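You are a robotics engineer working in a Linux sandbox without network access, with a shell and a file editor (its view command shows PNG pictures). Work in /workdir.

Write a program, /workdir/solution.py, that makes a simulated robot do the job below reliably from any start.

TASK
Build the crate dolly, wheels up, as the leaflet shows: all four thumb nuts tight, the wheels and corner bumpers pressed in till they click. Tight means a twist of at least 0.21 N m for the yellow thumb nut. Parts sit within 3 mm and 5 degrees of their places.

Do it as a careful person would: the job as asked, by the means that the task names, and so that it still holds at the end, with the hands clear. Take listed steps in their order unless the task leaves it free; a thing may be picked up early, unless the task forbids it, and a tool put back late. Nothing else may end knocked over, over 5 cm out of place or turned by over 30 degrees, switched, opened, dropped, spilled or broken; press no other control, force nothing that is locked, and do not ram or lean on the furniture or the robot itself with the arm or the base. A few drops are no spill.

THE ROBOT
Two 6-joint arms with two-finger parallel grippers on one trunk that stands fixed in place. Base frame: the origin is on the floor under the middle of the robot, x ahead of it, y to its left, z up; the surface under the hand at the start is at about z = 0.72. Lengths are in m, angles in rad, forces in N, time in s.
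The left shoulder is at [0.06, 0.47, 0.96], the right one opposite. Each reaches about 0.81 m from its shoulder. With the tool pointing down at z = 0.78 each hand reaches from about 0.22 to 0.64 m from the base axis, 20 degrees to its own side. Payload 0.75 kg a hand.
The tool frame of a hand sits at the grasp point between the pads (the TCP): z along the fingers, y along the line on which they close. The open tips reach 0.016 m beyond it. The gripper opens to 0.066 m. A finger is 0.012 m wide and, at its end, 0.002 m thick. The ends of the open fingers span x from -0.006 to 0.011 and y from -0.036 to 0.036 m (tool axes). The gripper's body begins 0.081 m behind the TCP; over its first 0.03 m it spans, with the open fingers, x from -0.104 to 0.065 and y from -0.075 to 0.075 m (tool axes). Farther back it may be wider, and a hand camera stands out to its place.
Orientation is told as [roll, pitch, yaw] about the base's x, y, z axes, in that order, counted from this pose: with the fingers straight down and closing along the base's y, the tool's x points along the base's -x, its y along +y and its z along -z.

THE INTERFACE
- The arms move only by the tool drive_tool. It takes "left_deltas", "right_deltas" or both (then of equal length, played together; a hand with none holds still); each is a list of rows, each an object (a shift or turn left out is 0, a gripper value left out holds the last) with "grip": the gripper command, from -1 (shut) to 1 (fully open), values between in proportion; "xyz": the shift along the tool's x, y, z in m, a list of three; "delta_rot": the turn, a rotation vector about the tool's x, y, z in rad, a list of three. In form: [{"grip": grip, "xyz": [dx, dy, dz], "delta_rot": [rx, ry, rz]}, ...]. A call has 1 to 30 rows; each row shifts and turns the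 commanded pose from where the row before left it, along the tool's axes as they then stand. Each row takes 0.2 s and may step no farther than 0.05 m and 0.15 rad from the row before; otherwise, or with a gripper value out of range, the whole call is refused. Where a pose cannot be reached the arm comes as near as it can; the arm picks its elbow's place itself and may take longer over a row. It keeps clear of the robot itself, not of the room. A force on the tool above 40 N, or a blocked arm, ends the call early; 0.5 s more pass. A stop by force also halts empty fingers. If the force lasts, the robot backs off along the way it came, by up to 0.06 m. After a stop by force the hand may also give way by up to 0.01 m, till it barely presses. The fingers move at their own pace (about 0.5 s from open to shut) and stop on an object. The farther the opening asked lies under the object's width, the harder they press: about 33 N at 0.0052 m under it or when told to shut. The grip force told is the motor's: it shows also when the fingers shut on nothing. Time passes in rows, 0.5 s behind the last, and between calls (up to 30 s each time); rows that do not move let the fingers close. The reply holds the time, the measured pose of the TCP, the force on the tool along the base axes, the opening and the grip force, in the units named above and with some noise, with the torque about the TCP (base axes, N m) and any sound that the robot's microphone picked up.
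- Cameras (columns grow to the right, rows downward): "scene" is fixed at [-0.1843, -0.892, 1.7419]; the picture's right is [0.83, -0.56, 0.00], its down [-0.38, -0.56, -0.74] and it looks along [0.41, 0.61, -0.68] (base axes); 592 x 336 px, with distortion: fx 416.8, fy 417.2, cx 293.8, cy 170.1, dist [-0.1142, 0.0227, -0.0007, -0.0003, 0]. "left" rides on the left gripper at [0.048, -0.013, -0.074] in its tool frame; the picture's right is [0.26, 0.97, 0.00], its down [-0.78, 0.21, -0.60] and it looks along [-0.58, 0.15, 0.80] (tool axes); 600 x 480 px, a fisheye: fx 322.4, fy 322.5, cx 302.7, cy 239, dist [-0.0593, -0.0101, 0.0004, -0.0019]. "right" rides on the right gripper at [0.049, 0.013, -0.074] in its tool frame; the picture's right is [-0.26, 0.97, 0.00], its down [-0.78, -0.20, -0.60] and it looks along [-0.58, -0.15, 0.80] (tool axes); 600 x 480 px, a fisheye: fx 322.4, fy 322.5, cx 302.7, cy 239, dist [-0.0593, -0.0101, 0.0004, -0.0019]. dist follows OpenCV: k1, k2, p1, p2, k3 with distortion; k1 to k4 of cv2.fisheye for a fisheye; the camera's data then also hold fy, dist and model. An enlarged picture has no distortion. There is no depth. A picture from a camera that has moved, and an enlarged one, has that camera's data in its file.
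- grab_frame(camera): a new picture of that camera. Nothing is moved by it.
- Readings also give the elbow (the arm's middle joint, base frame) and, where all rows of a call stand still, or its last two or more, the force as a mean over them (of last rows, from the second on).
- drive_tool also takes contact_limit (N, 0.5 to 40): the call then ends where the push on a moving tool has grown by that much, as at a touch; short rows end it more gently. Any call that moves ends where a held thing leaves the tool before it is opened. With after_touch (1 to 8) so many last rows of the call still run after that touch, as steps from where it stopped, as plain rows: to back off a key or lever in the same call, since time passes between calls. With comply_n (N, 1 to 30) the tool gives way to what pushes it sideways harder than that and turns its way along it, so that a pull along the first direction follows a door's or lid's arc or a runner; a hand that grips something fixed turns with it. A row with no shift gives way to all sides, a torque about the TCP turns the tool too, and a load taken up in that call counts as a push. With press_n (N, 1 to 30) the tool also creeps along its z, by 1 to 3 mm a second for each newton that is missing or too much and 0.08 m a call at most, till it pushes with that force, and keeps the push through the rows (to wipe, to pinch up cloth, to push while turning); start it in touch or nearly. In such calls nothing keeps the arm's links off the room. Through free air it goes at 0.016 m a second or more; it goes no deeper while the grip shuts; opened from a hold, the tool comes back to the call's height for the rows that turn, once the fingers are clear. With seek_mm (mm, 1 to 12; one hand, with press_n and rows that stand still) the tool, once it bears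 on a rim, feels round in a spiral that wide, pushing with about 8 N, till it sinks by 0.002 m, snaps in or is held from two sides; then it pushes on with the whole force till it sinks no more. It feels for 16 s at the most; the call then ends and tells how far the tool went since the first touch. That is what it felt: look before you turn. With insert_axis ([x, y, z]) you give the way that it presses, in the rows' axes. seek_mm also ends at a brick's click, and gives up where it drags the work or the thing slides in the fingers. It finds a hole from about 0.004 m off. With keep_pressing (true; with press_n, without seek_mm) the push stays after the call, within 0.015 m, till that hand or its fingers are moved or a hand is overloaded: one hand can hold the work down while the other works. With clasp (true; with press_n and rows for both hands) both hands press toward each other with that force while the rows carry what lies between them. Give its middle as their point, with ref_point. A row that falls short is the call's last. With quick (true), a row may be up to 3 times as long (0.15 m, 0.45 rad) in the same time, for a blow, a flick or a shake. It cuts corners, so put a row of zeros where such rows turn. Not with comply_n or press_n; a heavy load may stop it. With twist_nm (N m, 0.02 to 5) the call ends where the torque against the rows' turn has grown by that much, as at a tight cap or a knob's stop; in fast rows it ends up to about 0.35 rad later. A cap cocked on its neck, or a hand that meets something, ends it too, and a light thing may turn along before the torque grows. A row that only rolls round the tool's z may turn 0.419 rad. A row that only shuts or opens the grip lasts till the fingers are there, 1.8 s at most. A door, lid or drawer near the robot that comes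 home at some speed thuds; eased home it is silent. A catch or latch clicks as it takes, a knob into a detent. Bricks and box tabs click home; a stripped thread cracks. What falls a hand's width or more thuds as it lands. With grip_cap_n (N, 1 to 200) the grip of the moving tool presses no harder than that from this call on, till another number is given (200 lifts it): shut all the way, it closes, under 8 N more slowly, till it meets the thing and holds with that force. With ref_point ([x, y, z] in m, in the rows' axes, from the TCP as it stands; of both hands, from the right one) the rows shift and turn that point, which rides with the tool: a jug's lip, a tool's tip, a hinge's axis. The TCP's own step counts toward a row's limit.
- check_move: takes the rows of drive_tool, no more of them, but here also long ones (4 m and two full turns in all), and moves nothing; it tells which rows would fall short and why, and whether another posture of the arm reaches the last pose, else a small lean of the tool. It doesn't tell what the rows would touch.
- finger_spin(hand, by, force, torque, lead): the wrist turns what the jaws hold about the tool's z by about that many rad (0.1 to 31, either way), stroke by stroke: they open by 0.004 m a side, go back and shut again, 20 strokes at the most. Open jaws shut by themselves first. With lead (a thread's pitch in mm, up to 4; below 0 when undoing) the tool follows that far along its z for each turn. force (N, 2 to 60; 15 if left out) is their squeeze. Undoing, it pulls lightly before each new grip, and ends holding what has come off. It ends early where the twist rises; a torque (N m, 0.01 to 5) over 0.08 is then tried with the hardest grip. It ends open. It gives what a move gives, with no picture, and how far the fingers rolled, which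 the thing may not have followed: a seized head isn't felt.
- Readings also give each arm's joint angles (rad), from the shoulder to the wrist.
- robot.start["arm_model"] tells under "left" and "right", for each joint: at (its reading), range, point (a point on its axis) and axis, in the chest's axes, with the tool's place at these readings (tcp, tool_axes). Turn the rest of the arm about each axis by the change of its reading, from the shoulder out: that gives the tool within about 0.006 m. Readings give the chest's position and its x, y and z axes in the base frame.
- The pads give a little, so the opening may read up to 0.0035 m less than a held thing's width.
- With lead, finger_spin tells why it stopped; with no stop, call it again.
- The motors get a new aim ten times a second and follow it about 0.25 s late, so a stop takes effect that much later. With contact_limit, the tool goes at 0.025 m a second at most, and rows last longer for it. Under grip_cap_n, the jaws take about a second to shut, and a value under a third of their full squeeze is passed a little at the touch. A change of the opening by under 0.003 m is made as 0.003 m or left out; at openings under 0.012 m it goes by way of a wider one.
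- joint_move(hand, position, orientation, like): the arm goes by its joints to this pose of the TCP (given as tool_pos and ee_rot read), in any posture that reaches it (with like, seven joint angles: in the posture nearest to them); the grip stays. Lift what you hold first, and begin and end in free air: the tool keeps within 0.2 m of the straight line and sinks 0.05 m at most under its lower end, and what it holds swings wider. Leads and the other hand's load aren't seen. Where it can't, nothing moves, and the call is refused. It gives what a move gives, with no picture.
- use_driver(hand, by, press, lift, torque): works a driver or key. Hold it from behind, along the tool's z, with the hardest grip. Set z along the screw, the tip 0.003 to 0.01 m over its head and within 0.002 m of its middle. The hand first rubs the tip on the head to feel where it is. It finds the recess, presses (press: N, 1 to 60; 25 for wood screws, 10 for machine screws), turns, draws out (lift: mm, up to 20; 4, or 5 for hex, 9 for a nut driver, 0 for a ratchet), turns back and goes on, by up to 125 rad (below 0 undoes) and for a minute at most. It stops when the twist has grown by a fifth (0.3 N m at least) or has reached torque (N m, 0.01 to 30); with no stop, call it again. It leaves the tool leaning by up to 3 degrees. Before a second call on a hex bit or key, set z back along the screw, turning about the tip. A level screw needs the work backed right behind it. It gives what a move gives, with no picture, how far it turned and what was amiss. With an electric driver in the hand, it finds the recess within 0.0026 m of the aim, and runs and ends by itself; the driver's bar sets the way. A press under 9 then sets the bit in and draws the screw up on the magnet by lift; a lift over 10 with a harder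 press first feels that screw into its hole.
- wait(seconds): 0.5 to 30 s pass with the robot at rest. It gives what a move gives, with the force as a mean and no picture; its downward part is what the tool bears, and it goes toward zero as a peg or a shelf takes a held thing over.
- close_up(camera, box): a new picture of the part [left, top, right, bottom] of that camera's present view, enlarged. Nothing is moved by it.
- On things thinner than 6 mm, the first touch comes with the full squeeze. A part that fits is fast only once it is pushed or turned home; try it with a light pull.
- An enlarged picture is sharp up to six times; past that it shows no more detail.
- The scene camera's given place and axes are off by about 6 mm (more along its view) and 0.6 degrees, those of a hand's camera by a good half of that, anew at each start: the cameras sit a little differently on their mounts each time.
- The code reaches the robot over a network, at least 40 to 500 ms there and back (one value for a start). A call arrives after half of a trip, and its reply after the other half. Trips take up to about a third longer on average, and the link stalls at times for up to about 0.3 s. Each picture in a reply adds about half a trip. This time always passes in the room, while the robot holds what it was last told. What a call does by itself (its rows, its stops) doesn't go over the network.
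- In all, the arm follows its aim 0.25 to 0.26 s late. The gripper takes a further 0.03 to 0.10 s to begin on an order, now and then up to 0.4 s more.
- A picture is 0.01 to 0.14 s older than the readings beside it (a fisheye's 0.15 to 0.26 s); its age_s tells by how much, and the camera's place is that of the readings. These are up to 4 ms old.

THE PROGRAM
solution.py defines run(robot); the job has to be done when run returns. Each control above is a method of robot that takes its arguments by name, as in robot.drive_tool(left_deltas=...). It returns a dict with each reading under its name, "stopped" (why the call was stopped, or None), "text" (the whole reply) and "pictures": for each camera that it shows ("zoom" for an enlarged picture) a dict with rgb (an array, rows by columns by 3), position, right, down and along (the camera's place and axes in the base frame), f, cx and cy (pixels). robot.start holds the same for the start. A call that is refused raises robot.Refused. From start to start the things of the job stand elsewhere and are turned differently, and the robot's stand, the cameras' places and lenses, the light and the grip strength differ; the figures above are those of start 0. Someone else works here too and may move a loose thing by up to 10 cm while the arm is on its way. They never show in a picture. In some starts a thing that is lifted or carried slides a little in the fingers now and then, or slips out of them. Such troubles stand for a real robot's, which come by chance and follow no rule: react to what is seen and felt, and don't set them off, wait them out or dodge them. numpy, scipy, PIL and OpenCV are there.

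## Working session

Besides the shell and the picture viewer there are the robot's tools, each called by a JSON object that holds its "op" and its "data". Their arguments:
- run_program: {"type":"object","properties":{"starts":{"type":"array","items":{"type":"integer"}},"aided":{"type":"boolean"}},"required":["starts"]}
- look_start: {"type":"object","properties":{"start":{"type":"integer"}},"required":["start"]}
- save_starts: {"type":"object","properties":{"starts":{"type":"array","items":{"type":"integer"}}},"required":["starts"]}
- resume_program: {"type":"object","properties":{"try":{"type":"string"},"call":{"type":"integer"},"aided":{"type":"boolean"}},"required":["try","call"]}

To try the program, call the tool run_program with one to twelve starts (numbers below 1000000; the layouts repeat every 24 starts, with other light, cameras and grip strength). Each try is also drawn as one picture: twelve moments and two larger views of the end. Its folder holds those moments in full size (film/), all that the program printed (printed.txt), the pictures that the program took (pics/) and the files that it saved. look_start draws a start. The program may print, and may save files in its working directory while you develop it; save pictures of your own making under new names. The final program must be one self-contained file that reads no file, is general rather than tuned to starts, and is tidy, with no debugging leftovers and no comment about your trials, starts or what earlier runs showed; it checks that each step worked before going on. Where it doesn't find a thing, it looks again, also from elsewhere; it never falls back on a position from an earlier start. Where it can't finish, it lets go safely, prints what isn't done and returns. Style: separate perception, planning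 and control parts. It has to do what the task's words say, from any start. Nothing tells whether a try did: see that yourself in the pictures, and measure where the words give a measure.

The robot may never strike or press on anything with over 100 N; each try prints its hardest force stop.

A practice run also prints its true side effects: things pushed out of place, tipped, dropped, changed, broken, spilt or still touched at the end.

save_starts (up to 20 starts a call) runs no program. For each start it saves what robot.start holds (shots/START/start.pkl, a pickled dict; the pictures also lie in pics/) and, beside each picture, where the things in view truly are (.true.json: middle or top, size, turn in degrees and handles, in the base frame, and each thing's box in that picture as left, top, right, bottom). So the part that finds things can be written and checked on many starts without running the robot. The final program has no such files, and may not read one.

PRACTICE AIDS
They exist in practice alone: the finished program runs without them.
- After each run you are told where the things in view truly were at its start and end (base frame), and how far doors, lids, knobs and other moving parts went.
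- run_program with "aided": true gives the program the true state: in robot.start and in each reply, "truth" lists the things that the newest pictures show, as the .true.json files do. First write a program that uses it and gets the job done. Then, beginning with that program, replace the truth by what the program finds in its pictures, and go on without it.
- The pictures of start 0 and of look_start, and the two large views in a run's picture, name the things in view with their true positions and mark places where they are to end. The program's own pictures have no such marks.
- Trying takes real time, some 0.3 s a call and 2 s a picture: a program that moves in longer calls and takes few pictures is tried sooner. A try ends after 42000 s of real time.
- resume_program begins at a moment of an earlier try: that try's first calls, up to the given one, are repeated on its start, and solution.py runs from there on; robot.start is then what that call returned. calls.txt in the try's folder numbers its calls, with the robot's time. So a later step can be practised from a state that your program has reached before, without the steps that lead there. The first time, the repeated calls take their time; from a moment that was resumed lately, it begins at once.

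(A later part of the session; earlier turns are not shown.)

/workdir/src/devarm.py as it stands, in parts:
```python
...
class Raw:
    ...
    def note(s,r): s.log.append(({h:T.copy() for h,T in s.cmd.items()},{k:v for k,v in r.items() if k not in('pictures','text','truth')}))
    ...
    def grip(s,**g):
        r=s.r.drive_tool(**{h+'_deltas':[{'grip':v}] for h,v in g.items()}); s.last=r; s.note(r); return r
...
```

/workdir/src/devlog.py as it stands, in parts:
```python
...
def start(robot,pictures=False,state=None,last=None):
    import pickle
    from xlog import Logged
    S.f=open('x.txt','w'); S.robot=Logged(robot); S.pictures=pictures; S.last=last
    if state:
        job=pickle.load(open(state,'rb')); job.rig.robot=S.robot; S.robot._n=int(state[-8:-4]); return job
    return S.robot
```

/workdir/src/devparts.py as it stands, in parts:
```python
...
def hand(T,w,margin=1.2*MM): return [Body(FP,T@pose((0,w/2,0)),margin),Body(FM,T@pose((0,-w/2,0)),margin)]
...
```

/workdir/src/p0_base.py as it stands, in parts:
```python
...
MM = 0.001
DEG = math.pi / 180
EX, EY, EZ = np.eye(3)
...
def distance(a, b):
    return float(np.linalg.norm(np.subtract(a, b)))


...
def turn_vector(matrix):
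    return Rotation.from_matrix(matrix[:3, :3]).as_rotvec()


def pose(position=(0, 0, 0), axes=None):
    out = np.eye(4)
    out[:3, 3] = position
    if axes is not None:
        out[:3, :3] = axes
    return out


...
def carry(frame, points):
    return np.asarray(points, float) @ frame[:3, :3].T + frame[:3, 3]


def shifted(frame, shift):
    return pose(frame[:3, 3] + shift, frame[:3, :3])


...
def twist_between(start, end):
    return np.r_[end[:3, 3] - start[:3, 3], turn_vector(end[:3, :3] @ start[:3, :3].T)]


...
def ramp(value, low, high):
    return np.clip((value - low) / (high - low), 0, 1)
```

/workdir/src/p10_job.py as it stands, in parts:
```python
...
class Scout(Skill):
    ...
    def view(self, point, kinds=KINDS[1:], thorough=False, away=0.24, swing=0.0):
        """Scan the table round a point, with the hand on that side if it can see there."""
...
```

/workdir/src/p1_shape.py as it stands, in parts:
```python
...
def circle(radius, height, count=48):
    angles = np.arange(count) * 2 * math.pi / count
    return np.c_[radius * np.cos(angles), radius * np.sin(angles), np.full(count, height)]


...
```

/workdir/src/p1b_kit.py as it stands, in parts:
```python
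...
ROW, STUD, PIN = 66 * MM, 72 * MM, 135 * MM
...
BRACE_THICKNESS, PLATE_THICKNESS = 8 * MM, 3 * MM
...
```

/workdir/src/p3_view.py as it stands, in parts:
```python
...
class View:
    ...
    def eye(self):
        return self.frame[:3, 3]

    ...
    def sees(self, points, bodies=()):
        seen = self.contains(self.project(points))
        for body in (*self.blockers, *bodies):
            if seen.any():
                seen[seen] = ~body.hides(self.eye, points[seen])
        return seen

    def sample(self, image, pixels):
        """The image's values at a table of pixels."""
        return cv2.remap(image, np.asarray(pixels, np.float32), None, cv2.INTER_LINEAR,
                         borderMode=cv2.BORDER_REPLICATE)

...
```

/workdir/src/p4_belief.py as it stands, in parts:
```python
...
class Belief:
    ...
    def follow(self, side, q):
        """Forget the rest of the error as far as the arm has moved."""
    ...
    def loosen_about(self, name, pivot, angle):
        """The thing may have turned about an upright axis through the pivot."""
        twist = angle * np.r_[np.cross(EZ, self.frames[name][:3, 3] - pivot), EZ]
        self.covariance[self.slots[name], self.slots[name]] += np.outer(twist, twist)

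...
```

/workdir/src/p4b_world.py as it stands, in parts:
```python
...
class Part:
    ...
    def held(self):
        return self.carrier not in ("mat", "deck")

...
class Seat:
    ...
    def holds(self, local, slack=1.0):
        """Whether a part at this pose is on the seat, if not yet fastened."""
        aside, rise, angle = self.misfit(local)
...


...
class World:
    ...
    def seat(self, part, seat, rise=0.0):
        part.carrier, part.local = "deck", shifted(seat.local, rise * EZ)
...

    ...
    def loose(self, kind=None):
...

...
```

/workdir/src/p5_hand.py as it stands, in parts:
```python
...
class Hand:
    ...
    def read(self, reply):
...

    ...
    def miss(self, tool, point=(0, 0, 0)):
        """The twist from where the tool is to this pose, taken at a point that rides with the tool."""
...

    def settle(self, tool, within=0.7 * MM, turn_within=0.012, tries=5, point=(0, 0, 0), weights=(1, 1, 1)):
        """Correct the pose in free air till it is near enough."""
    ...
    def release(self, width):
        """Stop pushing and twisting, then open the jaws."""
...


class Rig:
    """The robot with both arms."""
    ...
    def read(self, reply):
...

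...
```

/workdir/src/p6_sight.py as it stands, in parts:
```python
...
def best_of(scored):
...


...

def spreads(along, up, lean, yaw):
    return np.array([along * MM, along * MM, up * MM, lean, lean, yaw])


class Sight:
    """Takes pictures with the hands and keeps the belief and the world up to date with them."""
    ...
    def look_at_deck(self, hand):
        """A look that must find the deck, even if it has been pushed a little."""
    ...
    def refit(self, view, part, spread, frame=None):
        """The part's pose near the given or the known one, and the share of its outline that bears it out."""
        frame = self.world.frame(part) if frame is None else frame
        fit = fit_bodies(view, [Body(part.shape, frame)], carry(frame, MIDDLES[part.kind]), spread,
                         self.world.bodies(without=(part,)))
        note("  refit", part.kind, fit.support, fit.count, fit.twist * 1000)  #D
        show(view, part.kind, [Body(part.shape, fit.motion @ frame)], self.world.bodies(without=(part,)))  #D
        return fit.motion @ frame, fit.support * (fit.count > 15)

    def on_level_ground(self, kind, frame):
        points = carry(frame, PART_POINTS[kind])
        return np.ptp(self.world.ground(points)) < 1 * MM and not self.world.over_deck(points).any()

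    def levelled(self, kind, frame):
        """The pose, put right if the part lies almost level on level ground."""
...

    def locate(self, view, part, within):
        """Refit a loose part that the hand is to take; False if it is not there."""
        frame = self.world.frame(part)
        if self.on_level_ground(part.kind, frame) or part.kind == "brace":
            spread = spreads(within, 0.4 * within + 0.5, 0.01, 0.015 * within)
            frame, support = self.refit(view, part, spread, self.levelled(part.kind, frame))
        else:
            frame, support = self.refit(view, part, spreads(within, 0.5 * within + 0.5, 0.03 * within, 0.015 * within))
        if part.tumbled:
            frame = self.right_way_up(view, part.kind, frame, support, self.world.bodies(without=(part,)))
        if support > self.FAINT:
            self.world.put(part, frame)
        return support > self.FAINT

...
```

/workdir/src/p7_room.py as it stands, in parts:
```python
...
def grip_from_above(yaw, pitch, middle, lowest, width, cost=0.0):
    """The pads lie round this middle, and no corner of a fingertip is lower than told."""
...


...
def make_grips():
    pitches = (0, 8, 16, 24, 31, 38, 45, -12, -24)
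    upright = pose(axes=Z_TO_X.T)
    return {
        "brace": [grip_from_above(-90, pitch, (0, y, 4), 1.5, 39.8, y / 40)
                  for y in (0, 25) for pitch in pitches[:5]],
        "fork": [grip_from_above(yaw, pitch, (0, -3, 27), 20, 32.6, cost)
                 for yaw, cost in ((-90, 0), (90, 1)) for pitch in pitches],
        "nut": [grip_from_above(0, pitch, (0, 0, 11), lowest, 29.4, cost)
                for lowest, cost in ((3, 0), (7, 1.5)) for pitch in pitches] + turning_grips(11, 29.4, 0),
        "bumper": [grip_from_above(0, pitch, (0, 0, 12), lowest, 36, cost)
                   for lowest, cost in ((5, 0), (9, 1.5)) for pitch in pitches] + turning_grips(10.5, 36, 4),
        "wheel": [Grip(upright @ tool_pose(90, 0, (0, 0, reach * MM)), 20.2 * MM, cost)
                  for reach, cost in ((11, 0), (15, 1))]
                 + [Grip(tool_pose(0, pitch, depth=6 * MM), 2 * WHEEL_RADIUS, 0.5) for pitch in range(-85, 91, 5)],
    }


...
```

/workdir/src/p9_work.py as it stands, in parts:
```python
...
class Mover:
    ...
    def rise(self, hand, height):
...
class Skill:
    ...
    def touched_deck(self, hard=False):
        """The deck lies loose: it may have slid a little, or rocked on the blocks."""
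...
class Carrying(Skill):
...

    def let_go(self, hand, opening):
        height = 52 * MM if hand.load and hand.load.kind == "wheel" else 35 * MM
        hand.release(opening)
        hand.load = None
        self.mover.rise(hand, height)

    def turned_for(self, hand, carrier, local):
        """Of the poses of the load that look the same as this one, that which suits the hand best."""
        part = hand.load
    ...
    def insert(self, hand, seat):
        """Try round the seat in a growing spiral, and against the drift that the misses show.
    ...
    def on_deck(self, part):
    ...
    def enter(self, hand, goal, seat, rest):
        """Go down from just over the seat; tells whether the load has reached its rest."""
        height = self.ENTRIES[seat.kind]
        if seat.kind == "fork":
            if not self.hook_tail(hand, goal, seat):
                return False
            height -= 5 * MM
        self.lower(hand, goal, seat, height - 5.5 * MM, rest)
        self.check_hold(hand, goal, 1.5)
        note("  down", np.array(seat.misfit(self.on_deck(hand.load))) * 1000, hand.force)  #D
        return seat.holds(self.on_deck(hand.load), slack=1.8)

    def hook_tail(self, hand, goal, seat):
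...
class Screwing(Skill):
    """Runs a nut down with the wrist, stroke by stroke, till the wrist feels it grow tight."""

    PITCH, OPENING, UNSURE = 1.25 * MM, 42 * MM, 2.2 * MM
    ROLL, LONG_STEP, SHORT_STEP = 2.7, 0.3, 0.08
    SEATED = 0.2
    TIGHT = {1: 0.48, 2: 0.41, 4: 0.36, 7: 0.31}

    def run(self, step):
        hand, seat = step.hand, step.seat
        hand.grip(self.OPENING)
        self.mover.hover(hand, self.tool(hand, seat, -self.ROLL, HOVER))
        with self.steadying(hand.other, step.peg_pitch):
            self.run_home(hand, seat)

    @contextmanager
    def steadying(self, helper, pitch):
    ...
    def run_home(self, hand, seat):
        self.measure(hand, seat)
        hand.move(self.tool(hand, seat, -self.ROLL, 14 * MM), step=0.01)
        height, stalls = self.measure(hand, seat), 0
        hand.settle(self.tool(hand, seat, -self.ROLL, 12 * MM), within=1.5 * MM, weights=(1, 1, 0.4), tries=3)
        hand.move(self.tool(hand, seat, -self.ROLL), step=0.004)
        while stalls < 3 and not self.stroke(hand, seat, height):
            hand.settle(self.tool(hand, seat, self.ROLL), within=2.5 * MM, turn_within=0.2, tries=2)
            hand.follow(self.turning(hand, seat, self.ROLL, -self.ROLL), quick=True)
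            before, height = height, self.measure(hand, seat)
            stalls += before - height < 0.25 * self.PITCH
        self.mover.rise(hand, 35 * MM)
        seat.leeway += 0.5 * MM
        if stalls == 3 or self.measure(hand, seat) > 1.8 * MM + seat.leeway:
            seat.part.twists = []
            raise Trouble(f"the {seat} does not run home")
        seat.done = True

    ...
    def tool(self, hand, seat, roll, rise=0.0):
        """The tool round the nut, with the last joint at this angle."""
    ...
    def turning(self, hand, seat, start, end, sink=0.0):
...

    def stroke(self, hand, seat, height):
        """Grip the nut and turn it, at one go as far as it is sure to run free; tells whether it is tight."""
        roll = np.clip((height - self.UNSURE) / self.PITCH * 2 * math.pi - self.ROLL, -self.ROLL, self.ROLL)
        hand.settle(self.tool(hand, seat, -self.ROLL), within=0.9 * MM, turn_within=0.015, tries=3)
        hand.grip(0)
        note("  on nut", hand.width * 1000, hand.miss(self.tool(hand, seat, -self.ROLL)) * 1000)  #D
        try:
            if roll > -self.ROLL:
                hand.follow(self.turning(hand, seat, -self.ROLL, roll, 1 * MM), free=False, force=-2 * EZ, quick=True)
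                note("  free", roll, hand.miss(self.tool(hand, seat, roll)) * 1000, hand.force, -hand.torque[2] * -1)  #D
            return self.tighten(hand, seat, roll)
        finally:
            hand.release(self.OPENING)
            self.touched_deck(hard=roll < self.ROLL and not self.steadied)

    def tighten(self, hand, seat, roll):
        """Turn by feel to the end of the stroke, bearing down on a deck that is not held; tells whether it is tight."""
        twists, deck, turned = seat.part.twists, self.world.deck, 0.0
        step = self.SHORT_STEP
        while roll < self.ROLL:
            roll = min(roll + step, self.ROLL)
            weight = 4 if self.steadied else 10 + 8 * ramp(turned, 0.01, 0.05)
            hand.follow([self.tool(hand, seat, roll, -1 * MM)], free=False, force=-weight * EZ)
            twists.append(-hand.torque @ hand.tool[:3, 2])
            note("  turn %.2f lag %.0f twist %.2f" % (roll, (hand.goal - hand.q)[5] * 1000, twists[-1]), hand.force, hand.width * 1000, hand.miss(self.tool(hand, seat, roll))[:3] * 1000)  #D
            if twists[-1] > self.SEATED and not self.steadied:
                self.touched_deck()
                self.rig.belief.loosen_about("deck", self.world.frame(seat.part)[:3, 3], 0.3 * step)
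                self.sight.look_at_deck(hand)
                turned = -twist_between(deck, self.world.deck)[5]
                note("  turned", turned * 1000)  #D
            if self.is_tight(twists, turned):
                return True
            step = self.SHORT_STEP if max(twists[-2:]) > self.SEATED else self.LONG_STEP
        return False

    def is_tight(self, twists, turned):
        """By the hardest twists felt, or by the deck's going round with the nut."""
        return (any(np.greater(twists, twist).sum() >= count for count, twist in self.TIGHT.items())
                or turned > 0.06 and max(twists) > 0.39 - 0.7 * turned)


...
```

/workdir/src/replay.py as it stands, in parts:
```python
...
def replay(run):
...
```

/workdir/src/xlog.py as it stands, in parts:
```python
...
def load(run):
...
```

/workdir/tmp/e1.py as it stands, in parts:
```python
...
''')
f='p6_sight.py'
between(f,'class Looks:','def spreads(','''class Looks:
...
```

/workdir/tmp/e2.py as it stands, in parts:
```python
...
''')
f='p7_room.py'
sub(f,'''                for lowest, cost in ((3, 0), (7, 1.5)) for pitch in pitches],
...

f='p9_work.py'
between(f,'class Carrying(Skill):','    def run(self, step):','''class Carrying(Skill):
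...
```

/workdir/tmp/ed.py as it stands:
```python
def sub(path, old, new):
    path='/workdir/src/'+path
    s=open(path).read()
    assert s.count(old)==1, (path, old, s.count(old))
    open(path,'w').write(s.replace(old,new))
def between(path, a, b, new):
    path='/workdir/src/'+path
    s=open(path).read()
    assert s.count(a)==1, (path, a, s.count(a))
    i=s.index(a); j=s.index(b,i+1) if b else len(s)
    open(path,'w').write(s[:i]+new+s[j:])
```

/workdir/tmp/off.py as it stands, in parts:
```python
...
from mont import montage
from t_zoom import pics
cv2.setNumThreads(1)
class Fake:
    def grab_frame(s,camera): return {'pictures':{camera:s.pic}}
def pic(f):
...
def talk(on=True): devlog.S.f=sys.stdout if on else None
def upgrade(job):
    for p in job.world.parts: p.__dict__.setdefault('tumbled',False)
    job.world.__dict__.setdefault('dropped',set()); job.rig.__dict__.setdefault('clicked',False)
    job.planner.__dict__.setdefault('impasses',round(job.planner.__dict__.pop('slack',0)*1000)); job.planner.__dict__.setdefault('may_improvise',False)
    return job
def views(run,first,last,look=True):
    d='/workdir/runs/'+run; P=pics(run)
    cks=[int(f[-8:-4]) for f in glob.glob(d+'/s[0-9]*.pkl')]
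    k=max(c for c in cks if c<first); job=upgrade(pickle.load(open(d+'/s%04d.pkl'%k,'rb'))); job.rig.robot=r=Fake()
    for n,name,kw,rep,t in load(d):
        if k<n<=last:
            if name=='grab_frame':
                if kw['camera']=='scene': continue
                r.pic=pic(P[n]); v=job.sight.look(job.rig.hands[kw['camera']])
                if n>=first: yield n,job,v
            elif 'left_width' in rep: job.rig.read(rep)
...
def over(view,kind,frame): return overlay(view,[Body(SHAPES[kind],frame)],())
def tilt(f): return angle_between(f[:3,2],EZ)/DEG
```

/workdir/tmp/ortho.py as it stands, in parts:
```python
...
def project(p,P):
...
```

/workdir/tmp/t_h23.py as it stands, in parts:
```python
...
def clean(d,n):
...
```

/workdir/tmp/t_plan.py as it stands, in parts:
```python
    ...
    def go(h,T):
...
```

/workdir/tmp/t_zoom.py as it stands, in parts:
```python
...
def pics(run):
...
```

```bash
cd /workdir/tmp; cat t_zoom.py | head -20; python3 - <<'E'
from ed import *
between('p6_sight.py','''        frame = self.world.frame(part)
        if self.on_level_ground(part.kind, frame) or part.kind == "brace":''','''        if part.tumbled:''','''        frame = self.world.frame(part)
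        if part.kind == "brace":
            frame, support = self.refit_brace(view, part, within)
        elif self.on_level_ground(part.kind, frame):
            spread = spreads(within, 0.4 * within + 0.5, 0.01, 0.015 * within)
            frame, support = self.refit(view, part, spread, self.levelled(part.kind, frame))
        else:
            frame, support = self.refit(view, part, spreads(within, 0.5 * within + 0.5, 0.03 * within, 0.015 * within))
''')
sub('p6_sight.py','''    def locate(self, view, part, within):''','''    def refit_brace(self, view, part, within):
        """Its long edges fit even if it has slid along them or leans, so a poor fit is tried again more widely."""
        frame, support = self.refit(view, part, spreads(within, 0.4 * within + 0.5, 0.01, 0.015 * within))
        if support < 0.7:
            spread = np.kron(np.eye(2), frame[:3, :3]) * (3 * MM, 8 * MM, 3 * MM, 0.02, 0.1, 0.02)
            fits = [self.refit(view, part, spread, frame @ pose((0, y * MM, 0))) for y in range(-60, 61, 20)]
            support, frame = best_of([(support, frame), *((other - 0.05, there) for there, other in fits)])
        return frame, support

    def locate(self, view, part, within):''')
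s=open('off.py').read()
s=s.replace("from t_zoom import pics\n","from t_zoom import pics\nfrom t_h23 import clean\n")
s=s.replace("d='/workdir/runs/'+run; P=pics(run)","d='/workdir/runs/'+run; P=pics(run) if glob.glob(d+'/pics/*') else {}")
s=s.replace("r.pic=pic(P[n]); v=","r.pic=pic(P[n]) if P else dict(rep['pictures'][kw['camera']],rgb=clean(d,n))\n                if r.pic['rgb'] is None: continue\n                v=")
s=s.replace("for p in job.world.parts: p.__dict__.setdefault('tumbled',False)","for p in job.world.parts: p.__dict__.setdefault('tumbled',False); p.__dict__.setdefault('jaws',.066)")
open('off.py','w').write(s)
E
cat > t_b.py <<'E'
from off import *
np.set_printoptions(precision=1,suppress=True,linewidth=200)
ims=[]
for k,(n,job,v) in enumerate(views('023_start79',184,188)):
    part=job.world.loose('brace')[0]; talk(); t=time.time()
    print(job.sight.locate(v,part,(4,1.5)[k]),part.local[:3,3]*1000,turn_vector(part.local)/DEG,time.time()-t); talk(False)
    ims.append(over(v,'brace',job.world.frame(part)))
cv2.imwrite('a.png',np.hstack(ims))
E
python3 t_b.py
```

```text
import sys,glob,cv2,numpy as np
sys.path.insert(0,'/workdir/src'); sys.path.insert(0,'/workdir/tmp')
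from xlog import load
from mont import montage
def pics(run):
    d='/workdir/runs/'+run; log=load(d); fs=sorted(glob.glob(d+'/pics/*.png'),key=lambda f:int(f.split('/')[-1].split('_')[0]))[3:]
    ns=[n for n,name,kw,r,t in log if name in('grab_frame','close_up')]
    return dict(zip(ns,fs))
if __name__=='__main__':
    P=pics(sys.argv[1]); box=[int(v) for v in sys.argv[2].split(',')]
    ns=[int(a) for a in sys.argv[3:]]
    montage([cv2.imread(P[n])[box[1]:box[3],box[0]:box[2]] for n in ns],'/workdir/tmp/a.png',min(3,len(ns)),400,[str(n) for n in ns])
   refit brace 0.63 195 [  4.6  -4.7  -0.4  -6.1   1.7 -16.9]
   refit brace 0.59 189 [ -0.5 -20.5   1.3   2.1  65.   -0.2]
   refit brace 0.60 195 [  0.   -4.2  -0.4   2.6 -30.    0.3]
   refit brace 0.63 206 [ -0.4 -18.9   0.5  -0.7   9.7  -0.1]
   refit brace 0.61 198 [-0.  -0.4  0.   0.5  3.7  0. ]
   refit brace 0.67 223 [  0.   -7.8  -0.9   3.3 -50.1   0.9]
   refit brace 0.68 221 [  0.3  12.1  -1.1   2.5 -58.6   0.5]
   refit brace 0.61 223 [ -0.1 -10.   -0.5  -1.8 -36.8  -0.1]
True [ -5.2 -94.2   5.2] [  0.3   0.3 178.9] 0.9113693237304688
   refit brace 0.63 208 [ 0.4 -0.4 -0.3  2.1  0.3 -1.9]
   refit brace 0.57 210 [ -0.3 -19.5   1.2   1.9  77.   -0. ]
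   refit brace 0.61 205 [ -0.1  -4.2  -0.7   0.3 -68.1   0.2]
   refit brace 0.64 206 [ -0.3 -14.8   1.3   0.9  82.3  -0.2]
   refit brace 0.61 204 [ -0.   -1.1  -0.3   0.6 -24.5   0.2]
   refit brace 0.60 236 [-0.6 -5.5  2.  23.5 46.9  9.3]
   refit brace 0.65 234 [  0.2  12.4  -0.8   0.6 -75.6   0.5]
   refit brace 0.58 230 [  0.2   9.   -0.8   0.9 -65.7   0.3]
True [ -4.9 -94.6   4.9] [  0.3   0.1 178.8] 0.9706330299377441
```

```bash
cd /workdir/tmp; grep -n -A6 '^def circle' ../src/*.py; python3 - <<'E'
from ed import *
between('p6_sight.py','''    def refit_brace(self''','''    def locate(self''','''    def refit_brace(self, view, part, within):
        """Its long edges fit even if it has slid along them or leans a little, so its holes are looked for too."""
        frame, support = self.refit(view, part, spreads(within, 0.4 * within + 0.5, 0.01, 0.015 * within))
        slide = slide_to_holes(view, frame)
        if abs(slide) < 4 * MM and support > 0.7:
            return frame, support
        spread = np.kron(np.eye(2), frame[:3, :3]) * (2 * MM, 4 * MM, 2 * MM, 0.02, 0.08, 0.02)
        return self.refit(view, part, spread, frame @ pose(slide * EY))

''')
sub('p6_sight.py','''def spreads(along''','''def slide_to_holes(view, frame):
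    """How far along its length a brace at this pose has to slide for its holes to lie on dark spots."""
    slides = np.arange(-70, 71) * MM
    middles = (slides[:, None] + (-PIN, -STUD, STUD, PIN)).reshape(-1, 1, 1) * EY + BRACE_THICKNESS * EZ
    inner, outer = (view.sample(view.tone, view.project(carry(frame, middles + circle(radius, 0, 8)))).mean(2)
                    for radius in (2 * MM, 7.5 * MM))
    darkness = np.clip(outer.min(1) - inner.mean(1), 0, 0.6) * view.sees(carry(frame, middles[:, 0]))
    return slides[np.argmax(darkness.reshape(len(slides), -1).sum(1) - 0.25 * ramp(np.abs(slides), 0, 10 * MM))]


def spreads(along''')
E
python3 t_b.py; cat > t_b2.py <<'E'
from off import *
np.set_printoptions(precision=1,suppress=True,linewidth=200)
for d in sorted(glob.glob('/workdir/runs/023_start*')):
    L=[l.split() for l in open(d+'/x.txt')]; out=[]
    for i,l in enumerate(L):
        if l[1:3]==['STEP','carry'] and l[4]=='brace':
            n0=int(l[0]); ns=[int(m[0]) for m in L[i:] if m[1:3]==['refit','brace']][:2]
            for k,(n,job,v) in enumerate(views(d.split('/')[-1],n0+1,ns[1])):
                part=min(job.world.loose('brace'),key=lambda p:distance(job.world.frame(p)[:3,3],v.eye))
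                f,s=job.sight.refit(v,part,spreads(4,2,.01,.06)); sl=slide_to_holes(v,f)
                job.sight.locate(v,part,(4,1.5)[k]); out.append('%d:%.2f/%.0f/%.0f'%(n,s,sl*1000,tilt(part.local)))
    print(d[-2:],*out)
E
python3 t_b2.py
```

```text
../src/p1_shape.py:108:def circle(radius, height, count=48):
../src/p1_shape.py-109-    angles = np.arange(count) * 2 * math.pi / count
../src/p1_shape.py-110-    return np.c_[radius * np.cos(angles), radius * np.sin(angles), np.full(count, height)]
../src/p1_shape.py-111-
../src/p1_shape.py-112-
../src/p1_shape.py-113-def rounded_rectangle(half_x, half_y, radius, height):
../src/p1_shape.py-114-    ring = []
   refit brace 0.63 195 [  4.6  -4.7  -0.4  -6.1   1.7 -16.9]
   refit brace 0.68 222 [  0.1  -2.7  -0.8   3.1 -36.2   0.5]
True [  -5.5 -121.9    4.4] [ -2.9  -0.  179. ] 0.19095706939697266
   refit brace 0.63 239 [ 0.2 -0.1 -0.1  1.3 -8.3 -1.3]
   refit brace 0.65 236 [ -0.   -0.3  -0.2  -2.  -35.   -0.6]
True [  -5.1 -122.2    4.2] [ -6.8   0.  178.7] 0.1441049575805664
72 40:0.87/0/1 42:0.86/0/0 70:0.75/0/0 72:0.61/-2/1
73 40:0.86/0/1 42:0.85/0/1 69:0.76/-1/0 71:0.86/0/0 246:0.85/0/0 248:0.87/0/1
74 62:0.85/0/1 64:0.87/0/0 92:0.80/0/2 94:0.67/-1/1
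75 53:0.78/0/0 55:0.78/0/0 109:0.84/0/0 111:0.83/0/0 179:0.85/0/0 181:0.88/0/0
76 39:0.86/0/0 41:0.86/0/0 78:0.68/0/0 80:0.53/3/1
77 85:0.77/0/0 87:0.72/0/0 124:0.59/0/0 126:0.60/0/7 175:0.74/0/0 177:0.76/0/1 268:0.74/0/2 270:0.70/0/2
78 40:0.83/0/1 42:0.85/0/1 70:0.87/0/1 72:0.83/0/1 121:0.87/0/0 123:0.87/0/0
79 39:0.81/0/0 41:0.88/0/0 116:0.84/0/1 118:0.81/0/1 185:0.64/25/2 187:0.63/0/4 195:0.52/24/9 197:0.67/-1/12 207:0.61/18/8 209:0.56/0/5 217:0.61/1/6 219:0.68/-1/3 229:0.69/-1/10 231:0.73/0/9 239:0.74/0/3 241:0.75/0/3 248:0.78/0/3 250:0.74/0/4 258:0.76/0/4 260:0.71/0/4 275:0.72/0/3 277:0.74/0/3 362:0.85/0/2 364:0.83/0/2
80 40:0.86/0/0 42:0.78/0/0 80:0.82/0/1 82:0.83/0/1 206:0.84/0/0 208:0.89/0/1
81 40:0.90/0/0 42:0.88/0/0 67:0.75/0/0 69:0.67/0/0
82 40:0.85/0/0 42:0.79/0/0 70:0.77/0/0 72:0.75/0/0 117:0.87/0/1 119:0.84/0/1
83 40:0.85/0/1 42:0.85/0/0 67:0.85/0/0 69:0.71/-1/0
```

```bash
cd /workdir/tmp; python3 - <<'E'
from ed import *
sub('p6_sight.py','''        frame, support = self.refit(view, part, spreads(within, 0.4 * within + 0.5, 0.01, 0.015 * within))
        slide = slide_to_holes(view, frame)
        if abs(slide) < 4 * MM and support > 0.7:
''','''        frame, support = self.refit_level(view, part, within)
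        slide = slide_to_holes(view, frame)
        if abs(slide) < 5 * MM and not part.tumbled:
''')
sub('p6_sight.py','''    def refit_brace(self''','''    def refit_level(self, view, part, within):
        frame = self.world.frame(part)
        frame = self.levelled(part.kind, frame) if part.carrier == "mat" else frame
        return self.refit(view, part, spreads(within, 0.4 * within + 0.5, 0.01, 0.015 * within), frame)

    def refit_brace(self''')
sub('p6_sight.py','''            spread = spreads(within, 0.4 * within + 0.5, 0.01, 0.015 * within)
            frame, support = self.refit(view, part, spread, self.levelled(part.kind, frame))
''','''            frame, support = self.refit_level(view, part, within)
''')
sub('p7_room.py','''grip_from_above(-90, pitch, (0, y, 4), 1.5, 39.8, y / 40)
                  for y in (0, 25) for pitch in pitches[:5]],''','''grip_from_above(-90, pitch, (0, y, 4), 1.5, 39.8, cost)
                  for y, cost in ((0, 0.5), (23, 0)) for pitch in pitches[:5]],''')
# a brace that is down over all its pins falls the rest
sub('p9_work.py','''        return seat.holds(self.on_deck(hand.load), slack=1.8)
''','''        falls = (0, 4.5 * MM) if seat.kind == "brace" else (0,)
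        return any(seat.holds(shifted(self.on_deck(hand.load), -fall * EZ), slack=1.8) for fall in falls)
''')
sub('p9_work.py','"""Go down from just over the seat; tells whether the load has reached its rest."""','"""Go down from just over the seat; tells whether the load is at its rest, or will sink to it when let go."""')
sub('p9_work.py','''        hand.release(opening)
        hand.load = None
''','''        hand.release(opening)
        hand.load = None
        if hand.width < opening - 4 * MM:
            note("  WEDGED", hand.width * 1000)  #D
            hand.release(hand.width - 0.7 * MM)
''')
sub('p9_work.py','''    def let_go(self, hand, opening):
''','''    def let_go(self, hand, opening):
        """Open the jaws, no further than there is room for them, and rise."""
''')
between('p9_work.py','''        while stalls < 3 and not self.stroke(''','''            before, height = height''','''        while stalls < 3 and not self.stroke(hand, seat, height):
            hand.settle(self.tool(hand, seat, self.roll), within=2.5 * MM, turn_within=0.2, tries=2)
            hand.follow(self.turning(hand, seat, self.roll, -self.ROLL), quick=True)
''')
between('p9_work.py','''    def stroke(self''','''    def is_tight''','''    def stroke(self, hand, seat, height):
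        """Grip the nut and turn it, at one go as far as it is sure to run free; tells whether it is tight."""
        free = np.clip((height - self.UNSURE) / self.PITCH * 2 * math.pi - self.ROLL, -self.ROLL, self.ROLL)
        hand.settle(self.tool(hand, seat, -self.ROLL), within=0.9 * MM, turn_within=0.015, tries=3)
        hand.grip(0)
        note("  on nut", hand.width * 1000, hand.miss(self.tool(hand, seat, -self.ROLL)) * 1000)  #D
        try:
            if free > -self.ROLL:
                hand.follow(self.turning(hand, seat, -self.ROLL, free, 1 * MM), free=False, force=-2 * EZ, quick=True)
                note("  free", free, hand.miss(self.tool(hand, seat, free)) * 1000, hand.force, -hand.torque[2] * -1)  #D
            self.roll = free
            return self.tighten(hand, seat)
        finally:
            hand.release(self.OPENING)
            self.touched_deck(hard=free < self.ROLL and not self.steadied)

    def tighten(self, hand, seat):
        """Turn on by feel till the stroke ends or the pads slip; tells whether the nut is tight.

        The hand bears down on a deck that is not held.
        """
        twists, deck, turned = seat.part.twists, self.world.deck, 0.0
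        step, width = self.SHORT_STEP, hand.width
        while self.roll < self.ROLL:
            self.roll = min(self.roll + step, self.ROLL)
            weight = 4 if self.steadied else 10 + 8 * ramp(turned, 0.01, 0.05)
            hand.follow([self.tool(hand, seat, self.roll, -1 * MM)], free=False, force=-weight * EZ)
            twists.append(-hand.torque @ hand.tool[:3, 2])
            note("  turn %.2f lag %.0f twist %.2f" % (self.roll, (hand.goal - hand.q)[5] * 1000, twists[-1]), hand.force, hand.width * 1000, hand.miss(self.tool(hand, seat, self.roll))[:3] * 1000)  #D
            if twists[-1] > self.SEATED and not self.steadied:
                self.touched_deck()
                self.rig.belief.loosen_about("deck", self.world.frame(seat.part)[:3, 3], 0.3 * step)
                self.sight.look_at_deck(hand)
                turned = -twist_between(deck, self.world.deck)[5]
                note("  turned", turned * 1000)  #D
            if self.is_tight(twists, turned):
                return True
            if hand.width < width - 1.3 * MM:
                note("  SLIPPED")  #D
                return False
            step = self.SHORT_STEP if max(twists[-2:]) > self.SEATED else self.LONG_STEP
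        return False

''')
sub('p9_work.py','''    TIGHT = {1: 0.48, 2: 0.41, 4: 0.36, 7: 0.31}
''','''    TIGHT = {1: 0.48, 2: 0.41, 4: 0.36, 7: 0.31}
    steadied, roll = False, 0.0
''')
E
python3 - <<'E'
import sys,glob; sys.path.insert(0,'/workdir/src')
from xlog import load
for d in sorted(glob.glob('/workdir/runs/02[23]_start*')):
    p=None
    for n,name,kw,rep,t in load(d):
        for side in ('left','right'):
            rows=kw.get(side+'_deltas')
            if rows and rows[-1].get('grip',-1)>-1:
                want=(rows[-1]['grip']+1)*.033
                if abs(rep[side+'_width']-want)>.003: print(d[-11:],n,side,'want %.1f got %.1f'%(want*1000,rep[side+'_width']*1000),rep[side+'_finger_force'],'dt %.1f'%(rep['time']-p),rep['stopped'])
        p=rep.get('time',p)
E
cat t_fake.py t_plan.py
```

```text
023_start78 967 left want 33.2 got 22.7 0.1 dt 7.0 None
"""smoke test of the control code with an ideal arm and no pictures"""
import sys; sys.path.insert(0,'/workdir/src')
import t_plan, devlog
from t_plan import *
from p10_job import *
import p10_job
class Refused(Exception): pass
class Robot:
    Refused=Refused
    def __init__(s,start):
        s.start=start; s.cmd={k:read_pose(start,k) for k in SIDES}; s.w={k:.066 for k in SIDES}; s._n=0; s._time=0; s.heard=None; s.spun={}; s.tw=0
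    def reply(s):
        r=dict(s.start,stopped=None,text='',heard=s.heard,time=s._time); s.heard=None; s._n+=1
        for k in SIDES:
            h=s.job.rig.hands[k]; T=h.chain.forward(h.chain.solve(s.cmd[k])-h.lead(h.goal)) if s.moved.get(k) else h.chain.forward(h.q)
            r[k+'_tool_pos']=T[:3,3]; r[k+'_ee_rot']=Rotation.from_matrix(T[:3,:3]@DOWN).as_euler('xyz'); r[k+'_width']=s.w[k]; r[k+'_finger_force']=33.
            r[k+'_torque']=-s.tw*T[:3,2]; r[k+'_contact_force']=[0,0,0]
        return r
    def joint_move(s,hand,position,orientation,like):
        s.cmd[hand]=pose(position,Rotation.from_euler('xyz',orientation).as_matrix()@DOWN); s.moved={hand:1}; return s.reply()
    def drive_tool(s,quick=False,**kw):
        s.moved={}; st=s.step
        for k in SIDES:
            rows=kw.get(k+'_deltas')
            if not rows: continue
            assert 1<=len(rows)<=30; s.moved[k]=1
            for row in rows:
                x,r=np.array(row.get('xyz',[0,0,0.])),np.array(row.get('delta_rot',[0,0,0.]))
                assert np.linalg.norm(x)<=.05 and np.linalg.norm(r)<=(.45 if quick else .15),row
                s.cmd[k]=s.cmd[k]@pose(x,turn(r))
                if isinstance(st,Fasten) and st.seat.kind=='nut' and s.w[k]<.03 and k==st.hand.side:
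                    s.spun[st.seat]=s.spun.get(st.seat,0)+r[2]; s.tw=max(0,s.spun[st.seat]-37.7)*.75
                if 'grip' in row:
                    assert -1<=row['grip']<=1; s.w[k]=(row['grip']+1)/2*.066; s.tw=0
                    if row['grip']==-1: s.w[k]=st.grip.width-.001 if isinstance(st,Carry) else .011 if isinstance(st,Shift) or k!=st.hand.side else .0285 if st.seat.kind=='nut' else 0
        s._time+=.2*len(rows or kw.get('left_deltas'))+.8
        if sys._getframe(4).f_locals.get('force',0).__class__ is int and sys._getframe(4).f_locals.get('force',0)>20: s.heard='snap'
        return s.reply()
def go(lay):
    rig,w=setup(lay); R=Robot(rig.robot.start); job=Job(R); R.job=job; R.step=None
    job.rig.belief.frames.update(rig.belief.frames); job.world.parts=w.parts
    for n in('mat','deck'): job.rig.belief.loosen(n,spreads(1,1,.001,.001))
    S=job.sight; S.look=S.look_at_deck=lambda hand:(setattr(R,'_n',R._n+1),setattr(R,'_time',R._time+.5)); S.locate=lambda v,p,w:(w==3 and job.world.put(p,job.world.carrier_frame(R.step.spot.carrier)@R.step.spot.local),True)[1]; S.locate_load=lambda *a:True
    def refit(view,part,spread,frame=None):
        if part.kind=='nut': frame=job.world.deck@shifted(part.seat.local,max(0,7.5-R.spun.get(part.seat,0)/6.283*1.25)*MM*EZ)
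        return frame,.6
    S.refit=refit; job.find_missing=lambda:False
    old=job.skill_for
    def sf(step): R.step=step; return old(step)
    job.skill_for=sf; p10_job.checkpoint=lambda j:None
    devlog.S.f=open('fake.txt','w'); devlog.S.robot=R
    for h in job.rig.hands.values(): h.restart()
    job.build(); job.finish(); print(lay,'calls',R._n,'time %.0f'%R._time,'troubles',job.troubles)
for a in sys.argv[1:]: go(int(a))
import sys; sys.path.insert(0,'/workdir/src')
from replay import *
from p8_plan import *
from truth import truth
OFF={0:(0,0),2:(0,0),9:(0,0),11:(0,0),17:(0,0),1:(0,-.05),4:(0,.05),20:(0,.05),13:(0,-.1),3:(.05,.05),7:(.05,.05),12:(.05,.05),15:(.05,.05),16:(.05,.05),21:(.05,0),23:(.05,0),8:(.05,-.05),22:(.05,-.05),6:(.05,-.1),5:(.1,.05),14:(.1,.05),18:(.1,.1),19:(.1,-.05),10:(.1,-.1)}
def setup(lay,off=None):
    r,rig,w,s,frames=replay('017_start24'); o=OFF[lay] if off is None else off
    M=pose((.441+o[0],-.03+o[1],.726)); rig.belief.frames['mat']=M; rig.belief.frames['deck']=M@DECK_HOME
    _,parts=pickle.load(open(f'/workdir/tmp/layout{lay}.pkl','rb'))
    for y in (-.172,.172): w.parts.append(Part('brace','mat',pose((BLOCK_X,y,BLOCK_HEIGHT)),.8))
    for k,F in parts:
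        if k=='brace' or (k!='wheel' and F[2,2]<.7) or F[0,3]+.441+OFF[lay][0]<.243: continue
        w.parts.append(Part(k,'mat',F,.8))
    return rig,w
def lean(T): return math.degrees(math.acos(-T[2,2]))
def sim(lay,off=None):
    rig,w=setup(lay,off); P=Planner(rig.hands,w); out=[]; t=time.time(); at={s:tool_pose(0,0,(.3,.5*g,.95)) for s,g in (('left',1),('right',-1))}
    out.append(str([len(w.loose(k)) for k in KINDS])); rises=[]
    def go(h,T):
        r=route(h,at[h.side],T,Relief(w)); at[h.side]=T
        if r is None: out.append('NOROUTE')
        elif h.load: rises.append(max(x[2,3] for x in r))
    for n in range(70):
        stages=w.stages()
        if not stages: break
        if not w.loose(stages[0][0].kind) and not any(s.part for s in stages[0]):
            out.append('MISSING '+stages[0][0].kind)
            for s in stages[0]: s.done=True
            continue
        st=P.next_step(stages)
        if st is None:
            out.append('STUCK '+stages[0][0].kind+str([s.name for s in stages[0]])+str([(p.local[:3,3]*1000).round() for p in w.loose(stages[0][0].kind)]))
            for s in stages[0]: s.done=True
        elif isinstance(st,Shift): rig.belief.frames['deck']=w.mat@resting_deck(st.station); out.append("<<%d,%d p%d>>"%(*np.round(np.array(st.station)*1000),st.pitch))
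        elif isinstance(st,Fasten): st.seat.done=True; out.append('f%s%s'%(st.hand.side[0],round(lean(w.deck@st.tool)) if st.tool is not None else 'P%s'%st.peg_pitch))
        else:
            h,p=st.hand,st.part; T=w.frame(p)@PICK_TURNS[p.kind][st.turn]@st.grip.tool; a=lean(T); go(h,shifted(T,HOVER*EZ))
            F=w.deck@st.seat.local if st.seat else w.carrier_frame(st.spot.carrier)@st.spot.local
            p.carrier=h.side; p.local=inverse(st.grip.tool); h.load=p; h.width=st.grip.width
            c=grip_costs(h,p.kind,F,Relief(w))[GRIPS[p.kind].index(st.grip)]; T=F@SYMMETRIES[p.kind][c.argmin()]@st.grip.tool; go(h,shifted(T,HOVER*EZ)); h.load=None
            if st.seat:
                w.put(p,F,'deck'); p.seat=st.seat; st.seat.part=p; st.seat.done=p.kind in('brace','fork'); d=''.join(x[0] for x in st.seat.name.split())
            else: w.put(p,F,st.spot.carrier); p.regrips+=1; d='@%s%d,%d'%(st.spot.carrier[0],*np.round(st.spot.local[:2,3]*1000))
            out.append('%s%s:%s%d/%d%s'%(h.side[0].upper(),p.kind[:2],d,round(a),round(lean(T)),'!%.0f'%st.cost if st.cost>6 else ''))
    print(lay,OFF[lay] if off is None else off,'%.0fs n%d top%.0f'%(time.time()-t,n,max(rises)*1000),' '.join(out),flush=True)
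if __name__=='__main__':
    for a in sys.argv[1:]:
        a=a.split(':'); sim(int(a[0]),OFF[int(a[1])] if len(a)>1 else None)
```

```bash
cd /workdir/tmp; python3 - <<'E'
from ed import *
sub('p9_work.py','hand.release(hand.width - 0.7 * MM)','hand.release(hand.width + 0.3 * MM)')
s=open('t_plan.py').read()
s=s.replace("from replay import *\n","import pickle,time,types\nfrom p6_sight import *\n").replace("from truth import truth\n","")
s=s.replace("r,rig,w,s,frames=replay('017_start24');","rig=Rig(types.SimpleNamespace(start=pickle.load(open('/workdir/shots/0/start.pkl','rb')))); w=World(rig.belief); Sight(rig,w);")
open('t_plan.py','w').write(s)
E
time python3 t_fake.py 0 1 10; python3 t_plan.py 0 1 2 3 4 5 6 7 8 9 10 11 | cut -c1-230 & python3 t_plan.py 12 13 14 15 16 17 18 19 20 21 22 23 | cut -c1-230; wait
```

```text
The dolly is built.
0 calls 979 time 1616 troubles 0
The dolly is built.
1 calls 978 time 1642 troubles 0
The dolly is built.
10 calls 1073 time 1823 troubles 0
0 (0, 0) 8s n32 top862 [2, 4, 4, 4, 4] Rbr:n0/0 Rbr:f31/31 Rfo:fr7/8 Lfo:fl16/16 Lfo:nl0/0 Rfo:nr0/0 Lnu:nl0/0 flP8 Rnu:nr8/8 frP8 <<-50,22 p8>> Lnu:fl1/1 flP8 Rnu:fr12/11 frP8 Rwh:fr0/1 fr1 Lwh:fl46/44!8 fl1 Rwh:nr40/49!10 fr1 Lw
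1 (0, -0.05) 8s n32 top861 [2, 4, 4, 4, 4] Rbr:f16/16 Rbr:n0/0 Rfo:fr0/0 Lfo:nl0/0 Rfo:nr0/0 Lfo:fl24/24 Rnu:fr7/8 frP8 Lnu:nl8/8 frPNone Rnu:nr8/8 frP8 <<-50,55 p8>> Lnu:fl12/11 flP8 Rwh:fr0/1 fr1 Lwh:fl45/44!9 fl1 Rwh:nr40/49!10
2 (0, 0) 8s n32 top865 [2, 4, 4, 4, 4] Rbr:n0/0 Rbr:f31/31 Rfo:fr8/8 Lfo:fl16/16 Rfo:nr0/0 Lfo:nl1/0 Lnu:nl0/0 flP8 Rnu:nr8/8 frP8 <<-50,22 p8>> Lnu:fl1/1 flP8 Rnu:fr8/7 frP8 Lwh:fl0/1 fl1 Rwh:fr1/1 fr1 Rwh:nr1/1 fr1 Lwh:nl40/49!1
3 (0.05, 0.05) 9s n34 top862 [2, 4, 4, 4, 4] Lbr:n8/8 Rbr:@d-12,-6516/16 Rfo:@m20,-3850/0 <<-94,-22 p8>> Lbr:f16/16 Rfo:fr0/2 Lfo:fl0/2 Lfo:nl1/2 Rfo:nr8/8 Rnu:fr0/2 frP8 Lnu:fl0/2 flP8 Lnu:nl4/2 flP8 Rnu:nr14/44 frP8 Rwh:fr1/2 fr
4 (0, 0.05) 9s n32 top850 [2, 4, 4, 4, 4] Lbr:n0/0 Lbr:f31/31 Lfo:fl8/8 Rfo:fr16/16 Rfo:nr0/0 Lfo:nl1/0 Rnu:nr1/0 frP8 Lnu:nl12/12 flP8 <<-50,-11 p8>> Rnu:fr1/1 frP8 Lnu:fl3/7 flP8 Rwh:fr24/29 fr1 Lwh:fl44/44!7 fl1 Rwh:nr39/49!10 
5 (0.1, 0.05) 8s n33 top866 [2, 4, 3, 4, 4] Lbr:n16/16 Rbr:@m0,-3858/8 <<-94,22 p8>> Rbr:@d-12,-408/8!7 Lbr:f16/16 Lfo:fl1/2 Rfo:fr16/16 Rfo:nr0/2 Lfo:nl8/8 Lnu:fl7/6 flP8 Rnu:nr0/2 frP8 Lnu:nl9/6 flP8 MISSING nut Rwh:fr0/15 fr11 
6 (0.05, -0.1) 8s n33 top866 [2, 4, 4, 4, 4] Rbr:n0/0 Rbr:f24/24 Rfo:fr8/8 Lfo:nl16/16 Rfo:nr12/12 <<-94,-11 p8>> Lfo:fl24/24 Rnu:fr0/2 frP8 Rnu:nr1/2 frP8 Lnu:nl12/10 frPNone Rnu:fl30/30 frPNone Rwh:fr1/2 fr2 Lwh:fl15/15 fr17 Lwh
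7 (0.05, 0.05) 9s n35 top862 [2, 4, 4, 4, 4] Lbr:n8/8 Lnu:@m-20,3851/0 Lnu:@m20,2750/0 Rbr:@d-12,-6516/16 <<-94,0 p8>> Lbr:f8/8 Rfo:fr0/2 Lfo:fl0/2 Rfo:nr0/2 Lfo:nl8/8 Lnu:fl0/2 flP8 Rnu:fr8/6 frP8 Lnu:nl0/2 flP8 Rnu:nr13/10 frP8 
8 (0.05, -0.05) 12s n38 top866 [2, 4, 4, 4, 4] Rbr:n0/0 Rbr:@d-12,016/16 Lfo:@m-140,3300/0 Rfo:@m-60,-3850/0 Rfo:@m-60,-2750/0 <<-94,-33 p8>> Rbr:f2/2 Rfo:fr0/2 Lfo:nl0/2 Rfo:nr0/2 Lfo:@m-20,27524/24!6 Lfo:fl16/16 Rnu:fr0/2 frP8 L
9 (0, 0) 8s n32 top866 [2, 4, 4, 4, 4] Rbr:n0/0 Rbr:f31/31 Rfo:fr8/8 Lfo:nl0/0 Lfo:fl16/16 Rfo:nr1/0 Rnu:nr1/0 frP8 Lnu:nl8/8 flP8 <<-72,0 p8>> Rnu:fr8/7 frP8 Lnu:fl12/11 flP8 Rwh:fr0/1 fr5 Rwh:nr1/1 fr1 Lwh:fl45/44!7 fl5 Lwh:nl40
10 (0.1, -0.1) 7s n37 top867 [2, 4, 4, 4, 4] Rbr:n0/0 Rbr:@d-12,-408/8 <<-94,22 p8>> Rbr:f2/2 Rfo:fr0/2 Lfo:nl0/2 Rfo:nr12/12 Lfo:fl31/31 Rnu:fr22/22 frP8 Lnu:nl9/13 frPNone Rnu:nr30/30 frP8 <<-94,-55 p8>> Lnu:@m-140,2200/0 Rnu:fl
11 (0, 0) 7s n32 top863 [2, 4, 4, 4, 4] Rbr:n0/0 Rbr:f31/31 Rfo:fr8/8 Lfo:fl15/16 Lfo:nl0/0 Rfo:nr1/0 Rnu:nr5/0 frP8 Lnu:nl12/12 flP8 <<-50,22 p8>> Rnu:fr8/7 frP8 Lnu:fl13/11 flP8 Rwh:fr0/1 fr1 Lwh:fl0/1 fl1 Lwh:nl39/49!10 fl1 Rwh
12 (0.05, 0.05) 9s n33 top866 [2, 4, 4, 4, 4] Lbr:n8/8 Rbr:@m0,-3858/8 <<-94,-22 p8>> Rbr:f16/16 Rfo:fr0/2 Lfo:fl0/2 Rfo:nr0/2 Lfo:nl0/2 Rnu:fr1/2 frP8 Lnu:fl1/2 flP8 Lnu:nl8/7 flP8 Rnu:nr12/10 frP8 Rwh:fr1/2 fr5 Rwh:nr1/2 fr5 Lwh
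13 (0, -0.1) 8s n32 top919 [2, 4, 3, 4, 4] Rbr:f8/8 Rbr:n0/0 Rfo:fr0/0 Rfo:nr0/0 Lfo:nl8/8 <<-94,33 p-8>> Lfo:fl10/2 Rnu:fr8/6 frP-8 Lnu:fl12/10 frPNone Rnu:nr18/15 frP-8 MISSING nut Rwh:fr0/2 fr2 Rwh:nr1/2 fr5 Lwh:fl44/43!7 fl5 L
14 (0.1, 0.05) 8s n33 top863 [2, 4, 4, 3, 4] Lbr:n16/16 Rbr:@d-12,-9024/24 <<-94,22 p8>> Lbr:f16/16 Lfo:fl0/2 Rfo:fr16/16 Rfo:nr0/2 Lfo:nl8/8 Lnu:fl7/6 flP8 Lnu:nl0/2 flP8 Rnu:nr0/2 frP8 <<-94,-55 p8>> Rnu:fr7/6 frP8 Rwh:fr1/2 fr5
15 (0.05, 0.05) 10s n34 top850 [2, 4, 4, 4, 4] Lbr:n8/8 Rbr:@m0,-3850/0 <<-94,-22 p8>> Rbr:@d-12,-400/2!7 Lbr:f16/16 Lfo:fl0/2 Rfo:fr0/2 Rfo:nr0/2 Lfo:nl0/2 Rnu:fr1/2 frP8 Lnu:fl12/10 flP8 Rnu:nr15/15 frP8 Lnu:nl12/10 flP8 Rwh:fr4
16 (0.05, 0.05) 9s n35 top866 [2, 4, 4, 4, 4] Lbr:n8/8 Rbr:@d-12,-6516/16 Rfo:@m-100,-3850/0 Rfo:@m60,-38512/12 <<-94,-22 p8>> Lbr:f16/16 Rfo:fr0/2 Lfo:fl0/2 Lfo:nl4/2 Rfo:nr0/2 Rnu:fr0/2 frP8 Lnu:fl1/2 flP8 Rnu:nr1/2 frP8 Lnu:nl8
17 (0, 0) 9s n32 top850 [2, 4, 4, 4, 4] Rbr:n0/0 Rbr:f31/31 Rfo:fr8/8 Lfo:fl16/16 Rfo:nr0/0 Lfo:nl0/0 Lnu:nl0/0 flP8 Rnu:nr7/8 frP8 <<-50,22 p8>> Lnu:fl12/11 flP8 Rnu:fr12/11 frP8 Rwh:fr31/24 fr1 Lwh:fl40/49!8 fl1 Rwh:nr39/49!10 f
18 (0.1, 0.1) 8s n36 top868 [2, 3, 4, 4, 4] Lbr:n8/8 Lnu:@m-100,3300/0 Lbr:@d-12,4024/24 <<-94,-11 p8>> Lbr:f16/16 Lfo:fl7/8 Rfo:fr16/16 Rfo:nr16/16 MISSING fork Lnu:fl0/2 flP8 Rnu:nr1/2 frP8 Lnu:nl12/10 flP8 <<-135,-55 p8>> Rnu:f
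19 (0.1, -0.05) 9s n35 top864 [2, 4, 4, 4, 4] Rbr:n8/8 Rbr:@d-12,-4024/24 <<-94,0 p8>> Rbr:f8/8 Rfo:fr0/2 Lfo:nl0/2 Rfo:nr0/2 Lfo:fl24/24 Rnu:fr0/2 frP8 Lnu:nl7/6 flP8 Rnu:nr8/6 frP8 <<-135,55 p8>> Lnu:fl8/8 flP8 Rwh:fr1/0 fr0 Lwh
20 (0, 0.05) 9s n32 top848 [2, 4, 4, 4, 4] Lbr:n0/0 Lbr:f31/31 Lfo:fl7/8 Rfo:fr16/16 Rfo:nr0/0 Lfo:nl10/12 Rnu:nr1/0 frP8 Lnu:nl8/8 flP8 <<-50,-11 p8>> Lnu:fl12/11 flP8 Rnu:fr14/23 frP8 Lwh:fl44/44!8 fl1 Rwh:fr40/49!8 fr1 Lwh:nl41
21 (0.05, 0) 10s n37 top866 [2, 4, 4, 4, 4] Rbr:n8/8 Lwh:@m20,3852/0 Lbr:@d-12,6516/16 Lfo:@m60,2750/0 Lfo:@m-100,3301/0 Lnu:@m-20,2750/0 <<-94,11 p8>> Rbr:f8/8 Rfo:fr0/2 Lfo:fl0/2 Lfo:nl0/2 Rfo:nr8/8 Rnu:fr1/2 frP8 Lnu:fl8/6 flP8
22 (0.05, -0.05) 9s n35 top861 [2, 4, 4, 4, 4] Rbr:n0/0 Lfo:@m-100,3851/0 Lfo:@m-20,38516/16 Rbr:@d-12,016/16 <<-94,55 p8>> Rbr:f8/8 Lfo:fl0/2 Rfo:fr0/2 Lfo:nl0/2 Rfo:nr0/2 Rnu:fr0/2 frP8 Lnu:fl7/6 flP8 Rnu:nr8/7 frP8 Lnu:nl4/7 fl
23 (0.05, 0) 10s n35 top849 [2, 4, 4, 4, 4] Rbr:n8/8 Lbr:@d-12,6516/16 Lnu:@m-100,3300/0 Lfo:@m-60,3851/0 <<-94,22 p8>> Rbr:f16/16 Lfo:fl0/2 Rfo:fr0/2 Lfo:nl7/8 Rfo:nr25/24 Lnu:fl0/2 flP8 Rnu:fr0/2 frP8 Lnu:nl1/2 flP8 Rnu:nr8/7 fr
real	0m55.199s
user	0m46.705s
sys	0m8.331s
```

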